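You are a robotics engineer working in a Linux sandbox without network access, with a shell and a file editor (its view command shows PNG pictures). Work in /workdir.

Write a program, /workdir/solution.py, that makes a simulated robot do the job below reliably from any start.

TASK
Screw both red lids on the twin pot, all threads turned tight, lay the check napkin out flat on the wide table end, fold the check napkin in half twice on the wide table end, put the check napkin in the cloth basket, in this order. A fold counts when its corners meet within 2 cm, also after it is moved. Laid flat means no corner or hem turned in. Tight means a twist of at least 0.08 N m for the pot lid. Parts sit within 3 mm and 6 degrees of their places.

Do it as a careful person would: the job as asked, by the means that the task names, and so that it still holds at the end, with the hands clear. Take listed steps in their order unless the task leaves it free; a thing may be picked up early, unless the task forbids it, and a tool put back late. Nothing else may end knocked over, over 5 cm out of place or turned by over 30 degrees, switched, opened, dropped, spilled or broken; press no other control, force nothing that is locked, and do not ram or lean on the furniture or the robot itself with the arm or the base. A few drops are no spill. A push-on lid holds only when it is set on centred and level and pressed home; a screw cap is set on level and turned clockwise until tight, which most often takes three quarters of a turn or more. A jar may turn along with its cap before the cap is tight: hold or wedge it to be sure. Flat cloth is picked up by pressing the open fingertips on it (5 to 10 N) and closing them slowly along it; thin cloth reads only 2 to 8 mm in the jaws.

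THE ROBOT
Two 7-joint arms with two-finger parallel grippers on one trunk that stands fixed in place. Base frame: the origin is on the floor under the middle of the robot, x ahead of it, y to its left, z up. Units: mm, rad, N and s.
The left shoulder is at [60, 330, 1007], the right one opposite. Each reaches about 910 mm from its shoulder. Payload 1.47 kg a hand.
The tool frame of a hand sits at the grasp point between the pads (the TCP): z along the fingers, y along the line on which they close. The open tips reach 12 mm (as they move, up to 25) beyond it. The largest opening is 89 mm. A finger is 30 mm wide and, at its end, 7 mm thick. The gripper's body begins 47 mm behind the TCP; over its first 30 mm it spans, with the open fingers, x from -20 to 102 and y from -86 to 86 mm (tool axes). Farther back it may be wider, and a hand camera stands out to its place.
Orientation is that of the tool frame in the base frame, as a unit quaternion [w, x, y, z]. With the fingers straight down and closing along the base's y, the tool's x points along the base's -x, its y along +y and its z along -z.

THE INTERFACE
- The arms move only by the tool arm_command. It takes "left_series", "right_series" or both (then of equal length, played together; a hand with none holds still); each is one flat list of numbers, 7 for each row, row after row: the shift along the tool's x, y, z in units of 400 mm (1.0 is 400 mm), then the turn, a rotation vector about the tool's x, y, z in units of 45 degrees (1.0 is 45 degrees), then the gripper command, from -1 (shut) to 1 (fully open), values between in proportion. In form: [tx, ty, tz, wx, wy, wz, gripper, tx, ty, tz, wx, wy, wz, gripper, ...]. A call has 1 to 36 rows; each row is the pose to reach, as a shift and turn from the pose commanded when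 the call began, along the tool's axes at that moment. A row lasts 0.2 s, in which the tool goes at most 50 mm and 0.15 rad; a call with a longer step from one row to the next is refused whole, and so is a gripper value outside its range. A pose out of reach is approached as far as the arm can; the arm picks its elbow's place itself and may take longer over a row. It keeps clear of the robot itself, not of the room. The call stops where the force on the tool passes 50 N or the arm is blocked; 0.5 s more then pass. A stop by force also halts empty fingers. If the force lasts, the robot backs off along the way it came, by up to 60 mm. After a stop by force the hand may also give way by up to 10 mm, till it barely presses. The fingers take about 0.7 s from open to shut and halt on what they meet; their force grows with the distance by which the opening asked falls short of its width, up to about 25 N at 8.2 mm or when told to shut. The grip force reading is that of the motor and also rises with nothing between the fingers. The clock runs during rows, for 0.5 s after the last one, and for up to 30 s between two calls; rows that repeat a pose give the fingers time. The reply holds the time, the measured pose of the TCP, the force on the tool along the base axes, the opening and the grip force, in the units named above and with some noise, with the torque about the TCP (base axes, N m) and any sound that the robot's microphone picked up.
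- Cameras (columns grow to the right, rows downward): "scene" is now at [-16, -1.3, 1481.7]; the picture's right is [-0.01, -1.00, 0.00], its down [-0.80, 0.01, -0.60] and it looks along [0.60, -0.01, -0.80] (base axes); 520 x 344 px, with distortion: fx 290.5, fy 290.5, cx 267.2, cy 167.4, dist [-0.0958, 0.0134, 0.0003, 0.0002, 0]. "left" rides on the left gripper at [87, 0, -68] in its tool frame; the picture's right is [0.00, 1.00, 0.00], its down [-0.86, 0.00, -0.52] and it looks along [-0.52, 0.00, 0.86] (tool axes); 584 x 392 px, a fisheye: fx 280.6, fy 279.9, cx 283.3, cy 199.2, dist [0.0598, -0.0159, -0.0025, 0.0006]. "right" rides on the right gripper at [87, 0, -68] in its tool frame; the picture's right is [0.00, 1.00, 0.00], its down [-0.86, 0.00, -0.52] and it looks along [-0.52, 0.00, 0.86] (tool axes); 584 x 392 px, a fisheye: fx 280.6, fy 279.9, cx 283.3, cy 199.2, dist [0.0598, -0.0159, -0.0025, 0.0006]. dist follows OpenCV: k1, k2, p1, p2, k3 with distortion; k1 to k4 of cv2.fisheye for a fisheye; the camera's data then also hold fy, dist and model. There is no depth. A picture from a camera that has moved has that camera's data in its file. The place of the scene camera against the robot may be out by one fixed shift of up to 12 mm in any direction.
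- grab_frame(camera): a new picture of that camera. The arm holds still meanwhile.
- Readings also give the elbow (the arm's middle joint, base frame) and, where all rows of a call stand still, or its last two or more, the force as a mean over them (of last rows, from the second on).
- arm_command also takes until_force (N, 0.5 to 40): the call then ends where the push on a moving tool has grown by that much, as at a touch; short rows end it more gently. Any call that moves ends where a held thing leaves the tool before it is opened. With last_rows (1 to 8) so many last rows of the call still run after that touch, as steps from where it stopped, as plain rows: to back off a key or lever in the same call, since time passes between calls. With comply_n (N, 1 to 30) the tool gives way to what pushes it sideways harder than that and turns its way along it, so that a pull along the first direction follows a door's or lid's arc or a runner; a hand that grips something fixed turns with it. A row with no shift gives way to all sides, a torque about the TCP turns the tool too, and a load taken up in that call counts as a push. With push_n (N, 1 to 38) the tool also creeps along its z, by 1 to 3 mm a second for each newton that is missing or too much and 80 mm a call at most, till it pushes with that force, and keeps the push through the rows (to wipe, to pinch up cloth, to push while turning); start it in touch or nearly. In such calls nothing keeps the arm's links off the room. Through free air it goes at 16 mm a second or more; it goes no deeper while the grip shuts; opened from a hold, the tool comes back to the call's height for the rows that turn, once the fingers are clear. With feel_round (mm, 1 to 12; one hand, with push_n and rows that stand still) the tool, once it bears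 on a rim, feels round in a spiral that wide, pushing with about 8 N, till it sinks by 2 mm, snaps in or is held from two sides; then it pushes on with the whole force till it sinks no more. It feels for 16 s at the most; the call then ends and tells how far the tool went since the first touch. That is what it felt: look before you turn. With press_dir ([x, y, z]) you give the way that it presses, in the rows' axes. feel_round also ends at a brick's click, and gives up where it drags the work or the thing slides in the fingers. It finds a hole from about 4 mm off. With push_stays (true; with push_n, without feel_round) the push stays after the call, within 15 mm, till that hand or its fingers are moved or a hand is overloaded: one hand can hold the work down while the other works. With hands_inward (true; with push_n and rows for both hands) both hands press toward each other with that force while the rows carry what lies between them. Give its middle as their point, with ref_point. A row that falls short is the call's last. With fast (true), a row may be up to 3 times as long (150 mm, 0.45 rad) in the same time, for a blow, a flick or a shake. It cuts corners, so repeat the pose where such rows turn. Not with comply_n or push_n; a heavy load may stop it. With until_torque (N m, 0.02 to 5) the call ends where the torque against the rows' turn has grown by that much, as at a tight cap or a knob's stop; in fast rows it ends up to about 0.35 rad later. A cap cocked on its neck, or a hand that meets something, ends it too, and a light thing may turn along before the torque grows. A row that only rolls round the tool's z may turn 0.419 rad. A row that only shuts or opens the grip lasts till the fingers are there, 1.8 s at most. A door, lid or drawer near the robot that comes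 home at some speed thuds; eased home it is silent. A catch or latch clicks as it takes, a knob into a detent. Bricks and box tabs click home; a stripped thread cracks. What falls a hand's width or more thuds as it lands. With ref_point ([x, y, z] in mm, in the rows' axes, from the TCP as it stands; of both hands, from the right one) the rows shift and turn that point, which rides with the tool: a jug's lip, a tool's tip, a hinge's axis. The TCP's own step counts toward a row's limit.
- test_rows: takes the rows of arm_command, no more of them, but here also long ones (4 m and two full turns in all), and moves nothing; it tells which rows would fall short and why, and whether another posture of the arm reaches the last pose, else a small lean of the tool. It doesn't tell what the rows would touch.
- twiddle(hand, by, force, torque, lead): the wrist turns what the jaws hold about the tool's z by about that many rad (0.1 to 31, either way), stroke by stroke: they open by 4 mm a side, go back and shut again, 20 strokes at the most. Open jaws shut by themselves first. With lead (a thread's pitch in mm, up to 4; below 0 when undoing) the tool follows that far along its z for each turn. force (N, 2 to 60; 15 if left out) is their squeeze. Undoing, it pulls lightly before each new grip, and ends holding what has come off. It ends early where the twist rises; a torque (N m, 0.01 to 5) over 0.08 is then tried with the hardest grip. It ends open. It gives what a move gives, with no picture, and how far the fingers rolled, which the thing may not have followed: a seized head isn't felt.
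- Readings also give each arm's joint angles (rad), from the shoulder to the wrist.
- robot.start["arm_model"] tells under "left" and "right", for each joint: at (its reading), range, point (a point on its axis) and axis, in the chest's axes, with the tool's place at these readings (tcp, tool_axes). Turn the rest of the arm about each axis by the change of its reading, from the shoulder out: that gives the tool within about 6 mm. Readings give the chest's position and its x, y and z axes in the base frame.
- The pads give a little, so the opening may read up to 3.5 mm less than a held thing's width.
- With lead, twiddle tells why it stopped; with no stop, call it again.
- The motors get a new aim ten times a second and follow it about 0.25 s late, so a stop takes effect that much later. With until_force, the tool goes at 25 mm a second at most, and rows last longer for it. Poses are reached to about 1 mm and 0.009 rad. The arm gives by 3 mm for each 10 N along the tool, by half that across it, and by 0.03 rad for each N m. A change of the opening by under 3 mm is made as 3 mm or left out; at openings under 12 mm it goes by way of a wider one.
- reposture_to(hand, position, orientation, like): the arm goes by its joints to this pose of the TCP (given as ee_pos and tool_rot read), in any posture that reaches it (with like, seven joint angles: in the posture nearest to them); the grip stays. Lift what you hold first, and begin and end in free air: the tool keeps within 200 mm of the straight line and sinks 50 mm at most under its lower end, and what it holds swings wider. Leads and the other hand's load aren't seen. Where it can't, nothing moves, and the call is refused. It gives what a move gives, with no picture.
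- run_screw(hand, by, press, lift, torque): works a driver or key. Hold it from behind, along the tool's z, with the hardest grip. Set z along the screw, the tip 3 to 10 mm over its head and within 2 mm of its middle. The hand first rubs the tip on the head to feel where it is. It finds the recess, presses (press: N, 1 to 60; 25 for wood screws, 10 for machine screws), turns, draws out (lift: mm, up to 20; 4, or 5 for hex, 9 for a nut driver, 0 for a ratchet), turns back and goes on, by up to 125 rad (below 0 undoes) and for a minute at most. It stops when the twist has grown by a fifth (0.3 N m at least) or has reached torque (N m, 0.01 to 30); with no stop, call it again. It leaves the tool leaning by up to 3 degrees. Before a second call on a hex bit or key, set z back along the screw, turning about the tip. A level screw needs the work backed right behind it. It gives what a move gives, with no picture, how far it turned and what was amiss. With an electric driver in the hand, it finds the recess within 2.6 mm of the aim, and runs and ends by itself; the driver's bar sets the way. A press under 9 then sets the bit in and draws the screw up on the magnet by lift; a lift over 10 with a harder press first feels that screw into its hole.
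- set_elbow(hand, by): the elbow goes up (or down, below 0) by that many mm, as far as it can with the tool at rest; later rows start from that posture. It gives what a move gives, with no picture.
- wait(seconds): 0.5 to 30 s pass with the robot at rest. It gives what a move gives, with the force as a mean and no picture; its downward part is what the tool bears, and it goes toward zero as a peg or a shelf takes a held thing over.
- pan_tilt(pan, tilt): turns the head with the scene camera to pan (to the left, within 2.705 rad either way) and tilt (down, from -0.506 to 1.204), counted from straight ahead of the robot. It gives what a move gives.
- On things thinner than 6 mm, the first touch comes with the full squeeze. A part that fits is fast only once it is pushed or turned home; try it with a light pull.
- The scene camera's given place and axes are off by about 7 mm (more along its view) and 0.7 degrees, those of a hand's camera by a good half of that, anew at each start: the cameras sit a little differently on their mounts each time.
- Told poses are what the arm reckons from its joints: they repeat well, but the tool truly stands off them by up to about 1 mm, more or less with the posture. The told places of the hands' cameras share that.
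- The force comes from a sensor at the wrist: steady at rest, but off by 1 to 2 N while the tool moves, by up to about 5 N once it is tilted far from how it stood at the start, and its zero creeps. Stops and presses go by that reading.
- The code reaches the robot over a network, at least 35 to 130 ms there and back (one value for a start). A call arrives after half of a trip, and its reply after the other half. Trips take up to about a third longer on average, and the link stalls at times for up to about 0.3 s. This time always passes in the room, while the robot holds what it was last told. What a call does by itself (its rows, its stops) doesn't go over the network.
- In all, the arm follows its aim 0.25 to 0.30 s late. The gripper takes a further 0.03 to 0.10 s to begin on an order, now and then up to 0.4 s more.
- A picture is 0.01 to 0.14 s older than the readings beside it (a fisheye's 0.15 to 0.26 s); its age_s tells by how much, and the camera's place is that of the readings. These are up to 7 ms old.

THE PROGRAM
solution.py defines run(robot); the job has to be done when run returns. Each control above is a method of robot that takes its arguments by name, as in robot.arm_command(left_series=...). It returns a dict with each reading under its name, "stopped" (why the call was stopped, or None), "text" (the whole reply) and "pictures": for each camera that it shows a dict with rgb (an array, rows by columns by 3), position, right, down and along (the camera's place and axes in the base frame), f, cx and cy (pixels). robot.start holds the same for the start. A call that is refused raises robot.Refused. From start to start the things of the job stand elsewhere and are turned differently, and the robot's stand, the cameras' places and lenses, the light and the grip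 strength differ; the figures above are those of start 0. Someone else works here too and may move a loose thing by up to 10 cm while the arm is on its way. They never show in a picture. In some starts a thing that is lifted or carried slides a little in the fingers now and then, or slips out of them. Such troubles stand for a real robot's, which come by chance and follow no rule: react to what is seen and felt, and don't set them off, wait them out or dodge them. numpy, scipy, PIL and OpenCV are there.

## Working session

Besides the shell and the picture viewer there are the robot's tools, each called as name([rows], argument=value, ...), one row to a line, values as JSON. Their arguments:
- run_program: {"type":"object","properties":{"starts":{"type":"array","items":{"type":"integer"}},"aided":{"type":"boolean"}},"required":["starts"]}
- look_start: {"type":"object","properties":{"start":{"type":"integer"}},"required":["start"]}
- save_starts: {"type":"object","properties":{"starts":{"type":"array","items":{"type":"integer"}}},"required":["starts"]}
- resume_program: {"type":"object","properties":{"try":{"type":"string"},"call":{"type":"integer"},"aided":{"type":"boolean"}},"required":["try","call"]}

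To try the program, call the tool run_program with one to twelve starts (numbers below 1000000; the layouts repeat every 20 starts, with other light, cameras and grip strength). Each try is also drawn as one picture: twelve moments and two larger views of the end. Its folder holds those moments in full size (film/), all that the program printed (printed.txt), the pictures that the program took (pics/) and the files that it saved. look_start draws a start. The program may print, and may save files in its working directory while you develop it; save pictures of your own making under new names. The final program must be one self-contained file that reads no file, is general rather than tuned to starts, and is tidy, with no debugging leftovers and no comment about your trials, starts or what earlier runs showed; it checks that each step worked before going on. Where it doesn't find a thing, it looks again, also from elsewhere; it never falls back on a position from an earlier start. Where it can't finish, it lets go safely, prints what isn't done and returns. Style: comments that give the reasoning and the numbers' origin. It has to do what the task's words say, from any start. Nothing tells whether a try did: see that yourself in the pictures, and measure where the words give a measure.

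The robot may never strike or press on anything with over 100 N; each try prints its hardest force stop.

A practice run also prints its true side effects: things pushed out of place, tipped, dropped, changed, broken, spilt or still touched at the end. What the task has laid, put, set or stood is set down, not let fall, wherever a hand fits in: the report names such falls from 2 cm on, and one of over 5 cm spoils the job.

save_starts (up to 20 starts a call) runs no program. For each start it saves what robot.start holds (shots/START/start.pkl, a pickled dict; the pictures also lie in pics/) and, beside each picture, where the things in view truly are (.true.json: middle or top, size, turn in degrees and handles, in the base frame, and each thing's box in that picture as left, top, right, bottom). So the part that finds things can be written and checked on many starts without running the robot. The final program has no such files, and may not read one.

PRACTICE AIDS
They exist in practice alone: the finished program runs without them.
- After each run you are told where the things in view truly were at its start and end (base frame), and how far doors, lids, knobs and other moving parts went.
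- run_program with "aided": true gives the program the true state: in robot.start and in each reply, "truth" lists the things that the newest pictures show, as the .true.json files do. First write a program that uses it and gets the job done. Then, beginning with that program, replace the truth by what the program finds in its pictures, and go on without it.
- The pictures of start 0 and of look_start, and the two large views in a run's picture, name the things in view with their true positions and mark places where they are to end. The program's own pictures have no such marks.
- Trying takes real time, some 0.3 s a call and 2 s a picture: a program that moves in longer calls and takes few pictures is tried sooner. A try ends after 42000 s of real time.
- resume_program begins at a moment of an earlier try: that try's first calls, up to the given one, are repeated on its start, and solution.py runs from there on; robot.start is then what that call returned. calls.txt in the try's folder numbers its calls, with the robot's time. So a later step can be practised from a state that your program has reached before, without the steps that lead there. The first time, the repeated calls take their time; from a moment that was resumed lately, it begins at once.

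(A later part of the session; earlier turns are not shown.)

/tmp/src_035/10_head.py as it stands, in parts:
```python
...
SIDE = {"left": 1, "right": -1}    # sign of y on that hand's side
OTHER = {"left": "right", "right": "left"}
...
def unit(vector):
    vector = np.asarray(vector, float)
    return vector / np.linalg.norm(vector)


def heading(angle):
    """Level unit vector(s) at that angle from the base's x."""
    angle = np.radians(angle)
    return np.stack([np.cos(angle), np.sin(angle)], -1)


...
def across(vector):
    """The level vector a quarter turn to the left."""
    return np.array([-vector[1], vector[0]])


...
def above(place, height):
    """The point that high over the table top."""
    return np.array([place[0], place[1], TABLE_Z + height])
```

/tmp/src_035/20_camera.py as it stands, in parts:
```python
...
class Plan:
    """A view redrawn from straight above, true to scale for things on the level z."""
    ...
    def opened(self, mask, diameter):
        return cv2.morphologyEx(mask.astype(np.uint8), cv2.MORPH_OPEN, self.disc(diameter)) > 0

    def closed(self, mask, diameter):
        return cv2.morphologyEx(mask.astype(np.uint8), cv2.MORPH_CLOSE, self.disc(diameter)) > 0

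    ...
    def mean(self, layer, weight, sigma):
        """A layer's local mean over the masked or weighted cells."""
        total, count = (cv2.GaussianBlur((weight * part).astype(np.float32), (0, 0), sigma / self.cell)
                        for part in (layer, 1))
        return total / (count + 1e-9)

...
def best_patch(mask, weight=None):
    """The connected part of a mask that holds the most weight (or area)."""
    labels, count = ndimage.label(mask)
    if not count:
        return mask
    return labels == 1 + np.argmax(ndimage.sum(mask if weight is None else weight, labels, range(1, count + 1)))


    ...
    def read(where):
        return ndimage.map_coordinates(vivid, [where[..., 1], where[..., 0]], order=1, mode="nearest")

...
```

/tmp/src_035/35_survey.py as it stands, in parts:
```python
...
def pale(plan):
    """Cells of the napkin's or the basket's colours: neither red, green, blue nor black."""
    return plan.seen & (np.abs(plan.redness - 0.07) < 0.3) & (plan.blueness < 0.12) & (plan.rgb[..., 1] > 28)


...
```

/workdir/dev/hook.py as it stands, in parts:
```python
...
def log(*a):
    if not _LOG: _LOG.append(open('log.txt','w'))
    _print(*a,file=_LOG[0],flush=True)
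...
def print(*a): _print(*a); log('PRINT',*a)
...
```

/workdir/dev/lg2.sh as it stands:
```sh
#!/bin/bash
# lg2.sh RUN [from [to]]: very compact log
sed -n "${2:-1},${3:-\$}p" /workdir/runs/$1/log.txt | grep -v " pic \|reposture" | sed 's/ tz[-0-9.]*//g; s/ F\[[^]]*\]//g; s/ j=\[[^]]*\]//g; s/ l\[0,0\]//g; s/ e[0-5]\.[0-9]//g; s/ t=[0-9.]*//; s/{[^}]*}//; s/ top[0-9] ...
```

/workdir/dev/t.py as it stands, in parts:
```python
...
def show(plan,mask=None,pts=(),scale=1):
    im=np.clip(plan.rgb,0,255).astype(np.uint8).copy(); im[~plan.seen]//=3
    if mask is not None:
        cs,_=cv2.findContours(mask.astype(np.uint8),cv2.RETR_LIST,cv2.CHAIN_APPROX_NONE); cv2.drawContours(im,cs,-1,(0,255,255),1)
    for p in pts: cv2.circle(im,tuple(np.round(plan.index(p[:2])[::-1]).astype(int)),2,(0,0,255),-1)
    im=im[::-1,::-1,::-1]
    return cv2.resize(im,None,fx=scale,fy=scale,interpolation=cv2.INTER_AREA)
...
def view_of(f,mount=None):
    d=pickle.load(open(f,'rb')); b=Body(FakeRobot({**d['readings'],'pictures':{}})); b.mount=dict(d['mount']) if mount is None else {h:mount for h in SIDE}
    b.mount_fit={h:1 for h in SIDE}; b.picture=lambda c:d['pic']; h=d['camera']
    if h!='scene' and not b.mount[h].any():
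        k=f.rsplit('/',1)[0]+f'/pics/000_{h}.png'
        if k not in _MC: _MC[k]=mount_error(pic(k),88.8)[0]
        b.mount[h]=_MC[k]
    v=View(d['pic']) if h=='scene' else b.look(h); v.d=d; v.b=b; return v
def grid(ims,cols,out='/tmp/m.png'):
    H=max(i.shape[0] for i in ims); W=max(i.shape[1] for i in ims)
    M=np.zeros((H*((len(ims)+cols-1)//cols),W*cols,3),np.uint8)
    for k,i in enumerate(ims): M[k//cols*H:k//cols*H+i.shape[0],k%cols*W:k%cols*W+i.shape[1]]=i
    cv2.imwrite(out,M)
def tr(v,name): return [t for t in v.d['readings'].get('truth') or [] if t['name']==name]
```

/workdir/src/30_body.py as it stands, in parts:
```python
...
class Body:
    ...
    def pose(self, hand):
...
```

View /tmp/m.png

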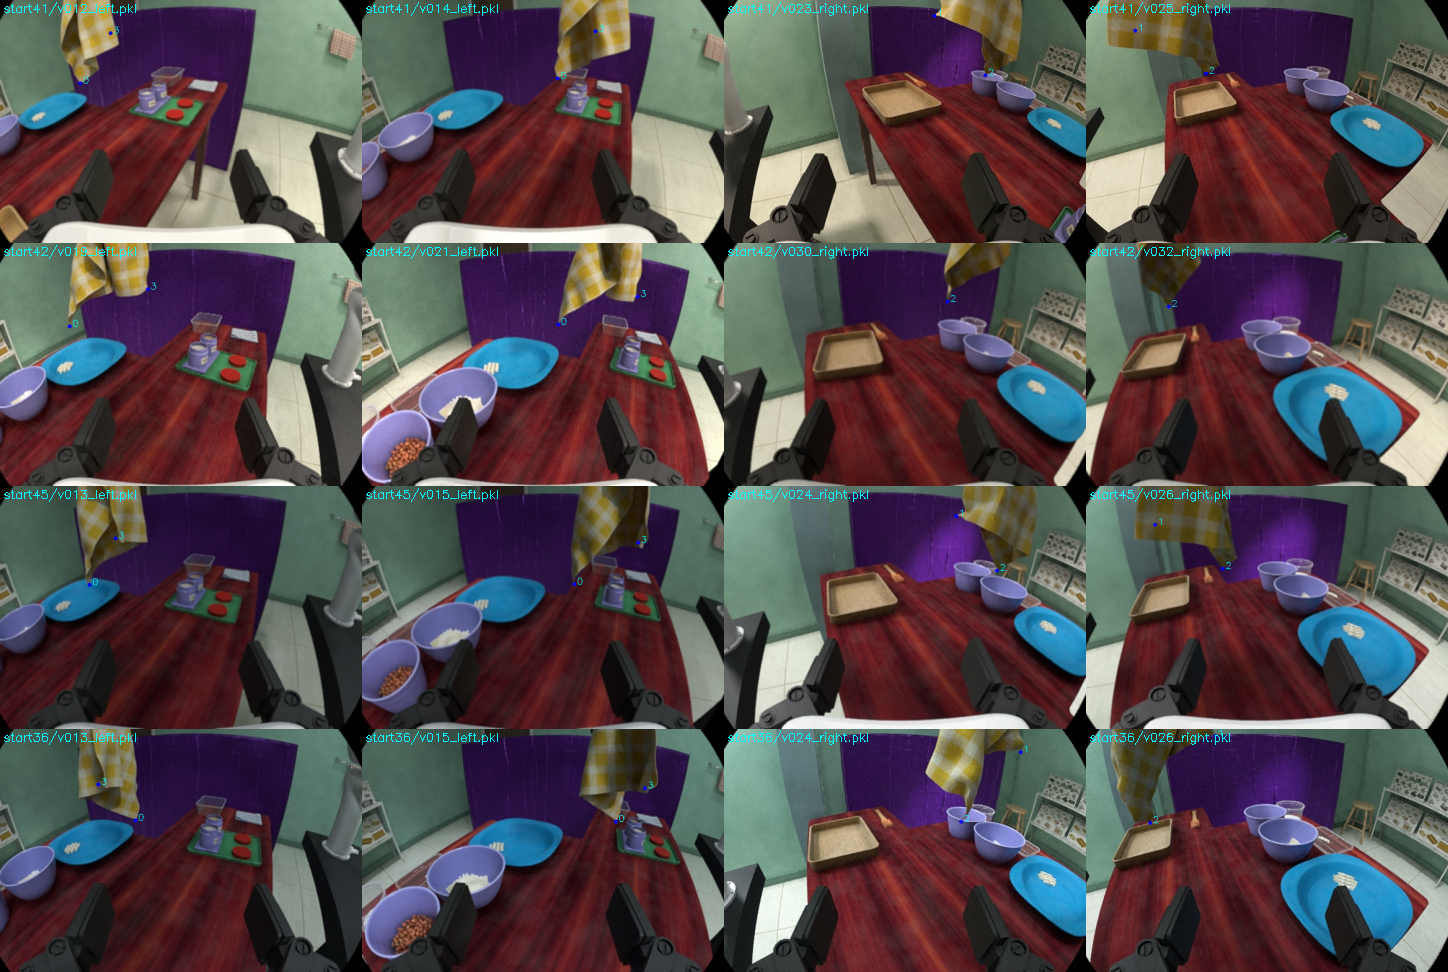

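```bash
cd /workdir && cat > /tmp/x.py <<'E'
exec(open('/workdir/dev/t.py').read())
import re
ims=[]
for s in (42,45,36):
    L=open(f'runs/036_start{s}/log.txt').read().split('>> take_long_hem')[1]
    for n,c in re.findall(r'#(\d+) pic (\w+)',L)[:2]:
        v=view_of(f'runs/036_start{s}/v{int(n):03d}_{c}.pkl'); t=tr(v,'check napkin')[0]; c=np.array(t['own_corners'])
        p=Plan(v,c.mean(0),(120,280),722,1.0); im=np.ascontiguousarray(show(p,None,c,1)); ims.append(im)
grid(ims,2)
E
python3 /tmp/x.py; dev/lg2.sh 036_start42 | tail -12 | cut -c1-170; dev/lg2.sh 036_start36 | tail -9 | cut -c1-170
```

```text
#38 L[560,263,95] y90 op1.5 R[560,-152,94] y270 op1.5 | [[562,312,818],[466,6,731],[561,-180,809],[445,124,729]] o0.28
#40 L[560,263,95] y90 op45.5 | [[557,276,722],[452,-8,731],[560,-181,809],[446,115,729]] o0.35
#41 L[560,264,154] y90 op45.5 
#42 L[440,15,152] y180 l[12,0] op88.8 
GOAL left [454, -10] -> [484, -6] 128
#45 L[484,-6,5] y128 op32.6 | [[558,271,722],[450,-11,731],[561,-180,809],[446,112,729]] o0.35
#46 L[485,-7,1] y127 op6.7 | [[558,270,722],[460,-9,725],[561,-180,809],[444,108,729]] o0.35
#47 L[571,148,282] y99 l[-1,2] e12.0 op1.9 R[578,-32,306] y269 l[1,3] e13.5 op1.5 | [[534,192,721],[556,155,987],[578,-60,1020],[525,-34,732]] o0.14
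#48 L[572,148,282] y99 l[-1,2] e155.4 op1.9 R[578,-31,306] y269 l[1,3] e158.9 op1.5 ASKED | [[534,191,721],[556,156,987],[578,-59,1019],[524,-33,732]] o0.14
HANG 181 l:c1@23 r:c2@29
PRINT SETBACK the hands hold no long hem
PRINT 145.2 936
#31 L[482,361,399] y90 e19.2 op1.1 R[483,-93,400] y270 e19.5 op1.4 ASKED | [[471,385,1163],[473,14,1012],[488,-135,1164],[481,216,971]] o0.1
HANG 454 l:c0@51 r:c2@61
>> take_long_hem
#32 L[563,354,96] y90 op1.1 R[561,-86,94] y270 op1.4 | [[552,377,859],[526,13,725],[566,-129,857],[483,214,729]] o0.17
#34 L[563,354,96] y90 op45.7 | [[542,322,721],[517,-3,728],[563,-128,859],[489,195,729]] o0.24
#35 L[562,354,155] y90 op45.7 | [[542,322,721],[517,-3,729],[563,-128,859],[489,195,729]] o0.24
#36 L[464,195,152] y180 l[12,0] op88.9 | [[542,322,721],[517,-3,728],[563,-128,859],[489,195,729]] o0.24
PRINT SETBACK no place to pinch the napkin
PRINT 113.7 656
```

View /tmp/m.png

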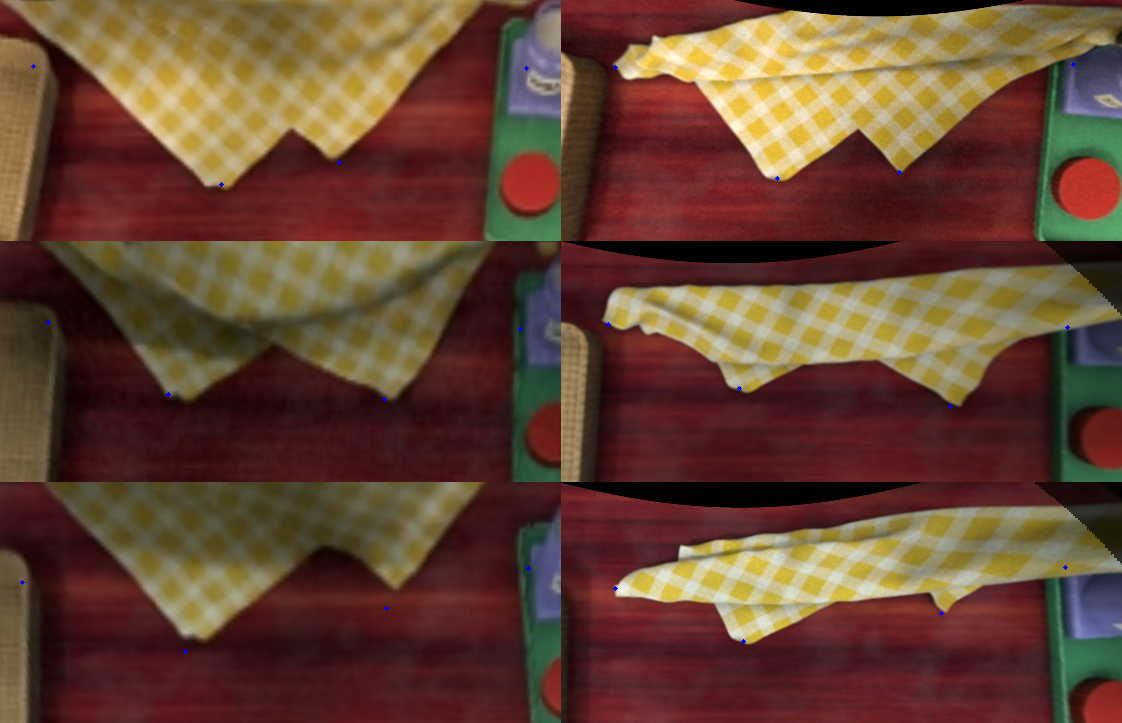

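```bash
cd /workdir && cat > /tmp/x.py <<'E'
exec(open('/workdir/dev/t.py').read())
import copy
F=open('/tmp/side.txt').read().split()
def lowest(views,place,toward):
    frame=np.array([[0,0,1],[*across(toward),0],[*-toward,0]])
    A=[];B=[]
    for v in views:
        t=copy.copy(v); t.place=frame@v.place; t.axes=v.axes@frame.T
        c=frame@above(place,250); p=Plan(t,c,(150,200),c[2])
        y=p.opened(pale(p)&(p.blueness<-0.35)&(p.redness>-0.05),4); m=best_patch(p.closed(y,22),y)&y
        q=p.xy[m]; q=q[q[:,0]<q[:,0].min()+5].mean(0)
        r=unit(np.array([*q,c[2]])@frame-v.place); P=np.eye(3)-np.outer(r,r); A.append(P); B.append(P@v.place)
    x,res=np.linalg.lstsq(np.vstack(A),np.concatenate(B),rcond=None)[:2]
    return x,np.sqrt(res)
for a,b in zip(F[::2],F[1::2]):
    vs=[view_of(a),view_of(b)]; h=vs[0].d['camera']; c=np.array(tr(vs[1],'check napkin')[0]['own_corners'])
    place=vs[0].b.pose(OTHER[h]).tip[:2]
    x,res=lowest(vs,place,heading(-65*SIDE[h]))
    print(a[9:],[v.d['readings'][h+'_elbow'] for v in vs],np.round(vs[1].d['readings'][h+'_joint angles'],1),'err',np.round(x-c[c[:,2].argmin()]),res.round(), 'low',c[:,2].min()-720)
E
python3 /tmp/x.py
```

```text
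start41/v012_left.pkl [[125.9, 255.0, 1286.9], [243.0, 196.9, 1200.1]] [ 0.8  0.7 -0.8  2.   2.3  1.6 -2.4] err [-4. -3. 10.] [0.] low 193.0
start41/v023_right.pkl [[149.0, -345.7, 1290.0], [277.8, -367.0, 1206.1]] [-0.1  0.7 -0.4  1.9  1.7  1.7 -2.5] err [-38. -38.   2.] [26.] low 214.0
start42/v019_left.pkl [[55.9, 627.9, 1011.1], [169.0, 606.0, 1032.8]] [ 1.8 -1.4 -1.8  2.1  0.4  0.5 -2. ] err [ -5. -13.  22.] [7.] low 202.0
start42/v030_right.pkl [[130.0, -299.0, 1295.0], [254.0, -262.2, 1222.0]] [ 0.5  0.6 -0.6  2.   2.1  1.6 -2.5] err [  0. -11.  18.] [14.] low 240.0
start45/v013_left.pkl [[33.9, 625.9, 994.9], [158.1, 611.2, 995.0]] [ 1.7 -1.6 -1.7  2.   0.1  0.5 -1.8] err [-1.  0. 22.] [4.] low 168.0
start45/v024_right.pkl [[129.0, -291.2, 1294.0], [252.1, -240.0, 1215.9]] [ 0.6  0.6 -0.7  2.1  2.1  1.6 -2.5] err [ 1. -3.  7.] [0.] low 204.0
start36/v013_left.pkl [[-5.0, 616.2, 1059.8], [146.9, 612.0, 1044.0]] [ 1.7 -1.4 -1.8  1.9  0.4  0.7 -2. ] err [ 1.  3. 20.] [2.] low 165.0
start36/v024_right.pkl [[123.8, -250.1, 1287.2], [234.0, -191.0, 1205.1]] [ 0.8  0.7 -0.8  2.1  2.3  1.6 -2.4] err [-17. -27.  16.] [19.] low 211.0
```

```bash
cd /workdir; ls; ls src dev runs; wc -l src/*.py
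```

```text
dev
pics
runs
shots
solution.py
src
start0
dev:
base.py
build.sh
c1.py
c2.py
cal.py
cal2.py
col.py
e1.py
e10.py
e2.py
e3.py
e4.py
e5.py
e6.py
e7.py
e8.py
e9.py
hook.py
l1.py
lg.sh
lg2.sh
mk.sh
mont.py
n1.py
n2.py
n3.py
n4.py
n5.py
raw.py
rb.sh
s1.py
sv.py
t.py
v.py

runs:
002_start0
003_start0
004_start0
004_start1
005_start0
006_start0
007_start0
008_start1
009_start1
010_start1
011_start1
012_start16
012_start2
012_start21
012_start33
012_start5
012_start9
013_start5
013_start9
014_start5
014_start9
015_start9
016_start9
017_start9
018_start9
019_start9
020_start9
021_start9
022_start9
023_start9
024_start9
025_start9
026_start9
027_start9
028_start9
029_start9
030_start9
031_start9
032_start9
033_start101
033_start116
033_start138
034_start41
034_start42
034_start45
035_start20
035_start23
035_start24
035_start33
035_start36
035_start41
035_start42
035_start45
036_start36
036_start41
036_start42
036_start45

src:
10_head.py
20_camera.py
30_body.py
35_survey.py
40_lidvision.py
45_lids.py
50_napvision.py
60_spread.py
70_fold.py
80_basket.py
   66 src/10_head.py
  177 src/20_camera.py
  246 src/30_body.py
   92 src/35_survey.py
  137 src/40_lidvision.py
  160 src/45_lids.py
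  120 src/50_napvision.py
  249 src/60_spread.py
   74 src/70_fold.py
   47 src/80_basket.py
 1368 total
```

```bash
cd /workdir; cat src/10_head.py src/20_camera.py src/30_body.py
```

```text
"""Screw the lids on the twin pot, then spread, fold and put away the check napkin.

Lengths are mm, angles degrees unless named otherwise; places are in the base frame.
"""
from contextlib import suppress
from dataclasses import dataclass, replace
from itertools import combinations, permutations

import cv2
import numpy as np
from scipy import ndimage
from scipy.optimize import least_squares
from scipy.spatial.transform import Rotation

# Sizes of the furniture and the things, as measured. Their places are always looked for.
TABLE_Z = 720.0                    # height of the table top
TABLE_DEPTH = 360.0                # of the wide table end, front to back
TRAY_FLOOR, TRAY_HEIGHT = 4.0, 12.0
LID_RADIUS, LID_HEIGHT = 29.0, 14.0
RIM_RADIUS = 24.4                  # middle of the thin rim of a pot's neck
RIM_Z = TABLE_Z + TRAY_FLOOR + 70.0
NECK_SPACING = 82.0
BASKET_SIZE, BASKET_HEIGHT, BASKET_FLOOR = np.array([260.0, 200.0]), 35.0, 4.0
LONG, SHORT = 410.0, 273.0         # the napkin's hems
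DIAGONAL = float(np.hypot(LONG, SHORT))

# The robot.
SIDE = {"left": 1, "right": -1}    # sign of y on that hand's side
OTHER = {"left": "right", "right": "left"}
OPEN = 89.0
TIP = 25.0                         # the fingertips lie this far past the TCP up to 60 mm of opening
FINGER_WIDTH, FINGER_THICKNESS = 30.0, 7.0


class Setback(Exception):
    """A step did not work; the caller looks again and retries."""


def unit(vector):
    vector = np.asarray(vector, float)
    return vector / np.linalg.norm(vector)


def heading(angle):
    """Level unit vector(s) at that angle from the base's x."""
    angle = np.radians(angle)
    return np.stack([np.cos(angle), np.sin(angle)], -1)


def bearing(vector):
    return float(np.degrees(np.arctan2(vector[1], vector[0])))


def across(vector):
    """The level vector a quarter turn to the left."""
    return np.array([-vector[1], vector[0]])


def distance(a, b):
    return float(np.linalg.norm(np.subtract(a, b)))


def above(place, height):
    """The point that high over the table top."""
    return np.array([place[0], place[1], TABLE_Z + height])


# ---------------------------------------------------------------- cameras

# A hand camera's nominal mount in the tool frame: its place, and its right, down and along.
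MOUNT_PLACE = np.array([87.0, 0.0, -68.0])
MOUNT_PITCH = 31.2
MOUNT_AXES = Rotation.from_euler("y", -MOUNT_PITCH, degrees=True).apply([[0, 1, 0], [-1, 0, 0], [0, 0, 1]])


class View:
    """A picture with its lens and the camera's place."""

    def __init__(self, picture, place=None, axes=None):
        self.rgb = picture["rgb"]
        self.place = np.array(picture["position"] if place is None else place, float)
        self.axes = np.array([picture[k] for k in ("right", "down", "along")] if axes is None else axes, float)
        self.focal = np.array([picture["f"], picture.get("fy", picture["f"])])
        self.centre = np.array([picture["cx"], picture["cy"]])
        self.dist = np.array(picture["dist"], float)
        self.fisheye = picture["model"] == "fisheye"
        # Pixels that show the room. The fisheye goes dark 310 px from its centre.
        rows, columns = np.indices(self.rgb.shape[:2])
        self.clear = (np.hypot(columns - self.centre[0], rows - self.centre[1]) < 310).astype(np.uint8)

    def project(self, points):
        x, y, z = np.moveaxis((np.asarray(points, float) - self.place) @ self.axes.T, -1, 0)
        k = self.dist
        if self.fisheye:
            radius = np.hypot(x, y) + 1e-9
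            angle = np.arctan2(radius, z)
            scale = angle * np.polyval([k[3], k[2], k[1], k[0], 1], angle ** 2) / radius
            u, v = x * scale, y * scale
        else:
            x, y = x / np.maximum(z, 1e-3), y / np.maximum(z, 1e-3)
            r2 = x * x + y * y
            scale = np.polyval([k[4], k[1], k[0], 1], r2)
            u = x * scale + 2 * k[2] * x * y + k[3] * (r2 + 2 * x * x)
            v = y * scale + 2 * k[3] * x * y + k[2] * (r2 + 2 * y * y)
        return np.stack([u, v], -1) * self.focal + self.centre

    def sample(self, points):
        """Colours at a 2-D array of points, and whether each of them is in sight."""
        pixels = np.clip(self.project(points), -1e4, 1e4).astype(np.float32)
        rgb = cv2.remap(self.rgb.astype(np.float32), pixels, None, cv2.INTER_LINEAR)
        return rgb, cv2.remap(self.clear, pixels, None, cv2.INTER_NEAREST) > 0

    def onto(self, points, z):
        """Where the sight lines through these points meet the level z."""
        rays = np.asarray(points, float) - self.place
        return (self.place + rays * (z - self.place[2]) / rays[..., 2:])[..., :2]


class Plan:
    """A view redrawn from straight above, true to scale for things on the level z."""

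    def __init__(self, view, centre, half, z, cell=1.0):
        self.view, self.z, self.cell = view, z, cell
        half = np.broadcast_to(half, 2)
        self.origin = np.asarray(centre[:2], float) - half
        self.xy = self.origin + cell * np.moveaxis(np.indices((2 * half / cell).astype(int) + 1), 0, -1)
        self.rgb, self.seen = view.sample(np.dstack([self.xy, np.full(self.xy.shape[:2], z)]))
        # Log ratios to green depend little on light and shade, and a camera's cast shifts them
        # by under 0.08. (redness, blueness): table (1.0, 0.1), tray (-0.7, -0.4), basket
        # (0.2, -0.4), napkin from white (0, -0.1) to yellow (0.15, -0.9). The 4 tames dark noise.
        logs = np.log(cv2.GaussianBlur(self.rgb, (0, 0), 0.8) + 4)
        self.redness, self.blueness = logs[..., 0] - logs[..., 1], logs[..., 2] - logs[..., 1]

    def index(self, places):
        return (np.asarray(places, float) - self.origin) / self.cell

    def at(self, layer, places):
        """A layer's values at these places; zero off the plan."""
        return ndimage.map_coordinates(layer.astype(np.float32), np.moveaxis(self.index(places), -1, 0), order=1)

    def inside(self, polygon):
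        """Mask of the convex hull of these places."""
        mask = np.zeros(self.seen.shape, np.uint8)
        hull = cv2.convexHull(np.round(self.index(polygon)[:, ::-1]).astype(np.int32))
        return cv2.fillConvexPoly(mask, hull, 1) > 0

    def disc(self, diameter):
        size = 2 * int(diameter / self.cell / 2) + 1
        return cv2.getStructuringElement(cv2.MORPH_ELLIPSE, (size, size))

    def opened(self, mask, diameter):
        return cv2.morphologyEx(mask.astype(np.uint8), cv2.MORPH_OPEN, self.disc(diameter)) > 0

    def closed(self, mask, diameter):
        return cv2.morphologyEx(mask.astype(np.uint8), cv2.MORPH_CLOSE, self.disc(diameter)) > 0

    def grown(self, mask, by):
        return cv2.dilate(mask.astype(np.uint8), self.disc(2 * by)) > 0

    def shrunk(self, mask, by):
        return ~self.grown(~mask, by)

    def mean(self, layer, weight, sigma):
        """A layer's local mean over the masked or weighted cells."""
        total, count = (cv2.GaussianBlur((weight * part).astype(np.float32), (0, 0), sigma / self.cell)
                        for part in (layer, 1))
        return total / (count + 1e-9)

    def area(self, mask):
        return float(mask.sum()) * self.cell ** 2


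def best_patch(mask, weight=None):
    """The connected part of a mask that holds the most weight (or area)."""
    labels, count = ndimage.label(mask)
    if not count:
        return mask
    return labels == 1 + np.argmax(ndimage.sum(mask if weight is None else weight, labels, range(1, count + 1)))


def mounted_view(picture, error):
    """A hand camera's view in the tool frame; error is its mount's shift (mm) and turn (rad)."""
    return View(picture, MOUNT_PLACE + error[:3], Rotation.from_rotvec(error[3:]).apply(MOUNT_AXES))


def finger_outline(opening):
    """Points on the open fingers' silhouette, the edges' directions and a point inside (tool frame).

    The four edges of a finger: its end, the end and the rear side of its pad, and its back."""
    face = opening / 2 + 1.3       # the pad's rounded border lies this far behind its face
    edges = [((15, face + 2, 11), (15, face + 5, 11), 4),
             ((12, face + 0.25, 12), (-10, face + 0.25, 12), 10),
             ((-15, face - 0.15, 8), (-15, face - 0.15, -14), 10),
             ((15, face + 7.5, 10), (15, face + 7.5, -1), 7)]
    rows = [np.array([point, unit(np.subtract(end, start)), (0, face + 2, 0)]) * [1, side, 1]
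            for side in (1, -1) for start, end, count in edges for point in np.linspace(start, end, count)]
    return np.moveaxis(np.array(rows), 1, 0)


def find_finger_edges(picture, opening, error, search):
    """Where the fingers' outline shows in a picture: pixels, outward normals and which are good."""
    view = mounted_view(picture, error)
    points, directions, inner = finger_outline(opening)
    pixels = view.project(points)
    normals = (view.project(points + directions) - pixels)[:, ::-1] * [1, -1]
    normals /= np.linalg.norm(normals, axis=1, keepdims=True)
    normals *= np.sign(((pixels - view.project(inner)) * normals).sum(1))[:, None]
    # The fingers are dark and grey; everything behind them is brighter or more colourful.
    rgb = view.rgb.astype(np.float32)
    vivid = ndimage.gaussian_filter(np.sqrt(2 * rgb.max(2) - rgb.min(2)), 0.7)

    def read(where):
        return ndimage.map_coordinates(vivid, [where[..., 1], where[..., 0]], order=1, mode="nearest")

    shifts = np.moveaxis(np.indices((2 * search + 1,) * 2) - search, 0, -1).reshape(-1, 1, 2)
    for finger in (points[:, 1] > 0, points[:, 1] < 0):
        tried, out = pixels[finger] + shifts, normals[finger]
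        score = np.clip(read(tried + 1.5 * out) - read(tried - 1.5 * out), -1, 2)
        score -= 0.15 * np.clip(read(tried - 3 * out) - 8, 0, 9)
        pixels[finger] = tried[score.sum(1).argmax()]
    offsets = np.arange(-3, 3.01, 0.1)
    lines = pixels[:, None] + offsets[:, None] * normals[:, None]
    rise = read(lines + 0.8 * normals[:, None]) ** 2 - read(lines - 0.8 * normals[:, None]) ** 2
    best = rise.argmax(1)
    good = (rise.max(1) > 12) & (best > 0) & (best < len(offsets) - 1)
    return lines[np.arange(len(best)), best], normals, good


def mount_error(picture, opening):
    """How a hand camera really sits, from its own open fingers, and what share of their outline fits.

    Mounts are off by some 4 mm and 0.4 degrees (the weak priors), too much for a lid on its neck."""
    error, points = np.zeros(6), finger_outline(opening)[0]
    for search in (24, 0):
        pixels, normals, good = find_finger_edges(picture, opening, error, search)

        def misfit(guess):
            gaps = ((mounted_view(picture, guess).project(points) - pixels) * normals).sum(1)
            return np.concatenate([good * gaps, guess[:3] / 4, guess[3:] / 0.005])

        error = least_squares(misfit, error, loss="cauchy", f_scale=0.5 + search / 8,
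                              x_scale=[1, 1, 1, 0.005, 0.005, 0.005]).x
    return error, np.mean(good & (np.abs(misfit(error)[:len(good)]) < 0.7))

# ---------------------------------------------------------------- the arms

FINGERS_DOWN = Rotation.from_euler("y", 180, degrees=True)
ROW_SHIFT, ROW_TURN, ROW_ROLL, CALL_ROWS = 45.0, 7.8, 22.0, 36    # a little under the interface's limits
WRIST_BEHIND, WRIST_ASIDE = 247.0, 76.0    # the wrist's centre from the TCP, by the arm model
WRIST_REACH = 625.0                        # the straight arm has 649; the rest keeps the elbow bent


@dataclass(frozen=True)
class Pose:
    """Where a hand's fingertips are, and how it is turned and opened.

    At yaw 180 the jaws close along y and the camera is on the far side; the last joint allows
    about 175 degrees either way of the arm's bearing plus 180, so yaw isn't wrapped. lean is a
    level vector: how many degrees the fingers point that way off straight down."""
    tip: np.ndarray
    yaw: float = 180.0
    lean: tuple = (0.0, 0.0)
    opening: float = 0.0

    @property
    def rotation(self):
        swing = Rotation.from_rotvec([self.lean[1], -self.lean[0], 0], degrees=True)
        return swing * Rotation.from_euler("z", self.yaw, degrees=True) * FINGERS_DOWN

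    @property
    def tcp(self):
        return self.tip - self.rotation.apply([0, 0, TIP])

    def shifted(self, by):
        return replace(self, tip=self.tip + by)

    def toward(self, goal, share):
        def mix(a, b):
            return np.add(a, share * np.subtract(b, a))
        return Pose(mix(self.tip, goal.tip), float(mix(self.yaw, goal.yaw)), mix(self.lean, goal.lean),
                    float(mix(self.opening, goal.opening)))


def shoulder(hand):
    return np.array([60.0, 330.0 * SIDE[hand], 1007.0])


def parked(hand):
    """To the side, out of the other hand's and the head's way."""
    return Pose(above((350, 440 * SIDE[hand]), 240), opening=OPEN)


def arm_bearing(hand, place):
    return bearing(np.subtract(place[:2], shoulder(hand)[:2]))


def within_reach(hand, pose):
    along = pose.rotation.apply([0, 0, 1])
    offset = pose.tcp - WRIST_BEHIND * along - shoulder(hand)
    aside = np.linalg.norm(np.cross(offset, along)) - WRIST_ASIDE
    return np.hypot(offset @ along, aside) <= WRIST_REACH


def leaning(hand, pose, direction=None):
    """The pose, leant along direction (else away from the shoulder) just enough to be reached."""
    direction = heading(arm_bearing(hand, pose.tip)) if direction is None else np.asarray(direction)
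    for extra in range(0, 66, 2):
        leant = replace(pose, lean=np.add(pose.lean, extra * direction))
        if within_reach(hand, leant):
            return leant
    raise Setback("out of the arm's reach")


def jaw_yaw(closing, near):
    """Of the yaws at which the jaws close along that level vector, the one next to near."""
    yaw = bearing(closing) - 90
    return yaw + 180 * round((near - yaw) / 180)


class Body:
    """The robot in terms of fingertip poses, with its latest readings."""

    def __init__(self, robot):
        self.robot = robot
        self.readings = dict(robot.start)
        self.asked = {hand: min(self.opening(hand), OPEN) for hand in SIDE}
        self.mount = {hand: np.zeros(6) for hand in SIDE}
        self.mount_fit = {hand: 0.0 for hand in SIDE}
        for hand in SIDE:
            if hand in robot.start["pictures"]:
                self.calibrate(hand, robot.start["pictures"][hand])

    def opening(self, hand):
        return self.readings[hand + "_opening"]

    def force(self, hand):
        return np.array(self.readings[hand + "_ft_force"])

    def twist(self, hand):
        """Torque that resists a clockwise turn about the vertical, N m."""
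        return self.readings[hand + "_ft_torque"][2]

    def pose(self, hand):
        w, *xyz = self.readings[hand + "_tool_rot"]
        rotation = Rotation.from_quat([*xyz, w])
        along = rotation.apply([0, 0, 1])
        level = max(np.hypot(*along[:2]), 1e-9)
        lean = along[:2] / level * np.degrees(np.arctan2(level, -along[2]))
        tip = np.array(self.readings[hand + "_ee_pos"]) + TIP * along
        yaw = np.degrees((Pose(tip, 0.0, lean).rotation.inv() * rotation).as_rotvec() @ [0, 0, -1])
        # The last joint tells which full turn the yaw is in.
        rough = arm_bearing(hand, tip) + 180 + SIDE[hand] * np.degrees(self.readings[hand + "_joint angles"][6])
        return Pose(tip, yaw + 360 * round((rough - yaw) / 360), lean, self.asked[hand])

    def move(self, paths, step=ROW_SHIFT, rows=1, rest=0, **options):
        """Take each hand through its list of poses, in step with the other.

        A leg has at least rows rows of at most step mm; rest rows then stand still. Returns whether
        a stop asked for in options came; any other stop is a Setback."""
        last = {hand: self.pose(hand) for hand in paths}
        series = {hand: [] for hand in paths}
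        for leg in zip(*paths.values()):
            goals = dict(zip(paths, leg))
            count = max(rows, *(self.rows_needed(last[hand], goals[hand], step) for hand in paths))
            for hand in paths:
                series[hand] += [last[hand].toward(goals[hand], (i + 1) / count) for i in range(count)]
            last = goals
        for hand in paths:
            series[hand] += [last[hand]] * rest
        for first in range(0, len(next(iter(series.values()))), CALL_ROWS):
            parts = {hand: poses[first:first + CALL_ROWS] for hand, poses in series.items()}
            stopped = self.send(parts, options)
            if stopped and "asked" in stopped:
                return True
            if stopped:
                raise Setback(stopped)
        return False

    @staticmethod
    def rows_needed(start, goal, step):
        shift, tilt = distance(start.tip, goal.tip), distance(start.lean, goal.lean)
        only_rolls = shift == 0 and tilt == 0
        turn = (abs(goal.yaw - start.yaw) + tilt) / (ROW_ROLL if only_rolls else ROW_TURN)
        return int(np.ceil(max(shift / step, turn)))

    def send(self, series, options):
        """One call of arm_command, its rows counted from where the tools stand."""
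        arguments = {}
        for hand, poses in series.items():
            start = self.pose(hand)
            back = start.rotation.inv()
            rows = [[*back.apply(pose.tcp - start.tcp) / 400, *(back * pose.rotation).as_rotvec() / (np.pi / 4),
                     np.clip(2 * pose.opening / OPEN - 1, -1, 1)] for pose in poses]
            arguments[hand + "_series"] = np.round(rows, 6).ravel().tolist()
        try:
            reply = self.robot.arm_command(**arguments, **options)
        except self.robot.Refused as refusal:
            raise Setback(str(refusal)) from refusal
        self.readings.update(reply)
        self.asked.update({hand: poses[-1].opening for hand, poses in series.items()})
        if "out of reach" in reply["text"] and not reply["stopped"] and any(
                distance(self.pose(hand).tip, poses[-1].tip) > 12 for hand, poses in series.items()):
            for hand in series:
                self.straighten(hand)
            return "the arm fell short"
        return reply["stopped"]

    def go(self, hand, *poses, **how):
        return self.move({hand: poses}, **how)

    def grip(self, hands, opening, **how):
        """Change the opening where the hands stand."""
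        self.move({hand: [replace(self.pose(hand), opening=opening)] for hand in hands}, **how)

    def way_to(self, hand, goal):
        """Straight up from the table first, then on to the goal."""
        pose = self.pose(hand)
        return [leaning(hand, replace(pose, tip=above(pose.tip, max(pose.tip[2] - TABLE_Z, 110)))), goal]

    def park(self, *hands):
        paths = {hand: self.way_to(hand, parked(hand)) for hand in hands
                 if distance(self.pose(hand).tip, parked(hand).tip) > 20 or self.opening(hand) < OPEN - 2}
        if paths:
            self.move(paths)
        for hand in hands:
            self.straighten(hand)

    def straighten(self, hand):
        """Bring the elbow back over the line from shoulder to hand; the hand must be in free air.

        Row by row the elbow wanders sideways, till the first joint would meet its end."""
        joints, pose = self.readings[hand + "_joint angles"], self.pose(hand)
        if abs(joints[2]) > 0.7:
            turn = arm_bearing(hand, pose.tip)
            first, last = SIDE[hand] * np.radians([-turn, pose.yaw - turn - 180])
            with suppress(self.robot.Refused):
                self.readings.update(self.robot.reposture_to(
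                    hand=hand, position=self.readings[hand + "_ee_pos"], orientation=self.readings[hand + "_tool_rot"],
                    like=[float(first), 0.2, 0.0, joints[3], 0.0, 1.2, float(last)]))

    def picture(self, camera):
        return self.robot.grab_frame(camera=camera)["pictures"][camera]

    def calibrate(self, hand, picture):
        """Keep the best fit of the camera's mount; a finger before a dark ground fits badly."""
        if self.mount_fit[hand] < 0.9 and self.opening(hand) > OPEN - 2:
            error, fit = mount_error(picture, self.opening(hand))
            if fit > max(self.mount_fit[hand], 0.5):
                self.mount[hand], self.mount_fit[hand] = error, fit

    def look(self, hand):
        """The hand camera's view, placed by the calibrated mount, with the fingers masked out."""
        picture = self.picture(hand)
        self.calibrate(hand, picture)
        local = mounted_view(picture, self.mount[hand])
        tool = View(picture).axes.T @ MOUNT_AXES
        view = View(picture, self.readings[hand + "_ee_pos"] + tool @ local.place, local.axes @ tool.T)
        half = self.opening(hand) / 2
        end = TIP + 1 - 12 * (2 * half / OPEN) ** 3    # the tips draw back by 13 mm as they open
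        for side in (1, -1):
            corners = [(x, side * (half + y), z) for x in (-18, 18)
                       for y, z in ((-1, end), (11, end), (17, end - 16), (-1, -45), (50, -45))]
            cv2.fillConvexPoly(view.clear, cv2.convexHull(local.project(corners).astype(np.int32)), 0)
        return view

    def viewpoint(self, hand, target, height, yaw=180.0, lean=0.0):
        """A pose whose camera is that high over the target and has it in the picture's clear part.

        The fingers hide what lies over 11 degrees below the optical axis, so the target goes 12 above."""
        for extra in range(0, 60, 4):
            pose = Pose(np.zeros(3), yaw, lean * -heading(yaw) + extra * heading(arm_bearing(hand, target)), OPEN)
            sight = pose.rotation.apply(Rotation.from_euler("y", 12 - MOUNT_PITCH, degrees=True).apply([0, 0, 1]))
            camera = target + sight * height / sight[2]
            pose = pose.shifted(camera - pose.tcp - pose.rotation.apply(MOUNT_PLACE))
            if within_reach(hand, pose):
                return pose
        raise Setback("no viewpoint within reach")

    def look_at(self, hand, target, height, yaw=180.0, lean=0.0, alone=False):
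        """A view of the target from a viewpoint; if alone, the other hand parks meanwhile."""
        paths = {hand: self.way_to(hand, self.viewpoint(hand, target, height, yaw, lean))}
        if alone:
            paths[OTHER[hand]] = self.way_to(OTHER[hand], parked(OTHER[hand]))
        # Two rows of rest: the arm lags 0.3 s and the picture another 0.25 s.
        self.move(paths, rest=2)
        view = self.look(hand)
        for moved in paths:
            self.straighten(moved)
        return view
```

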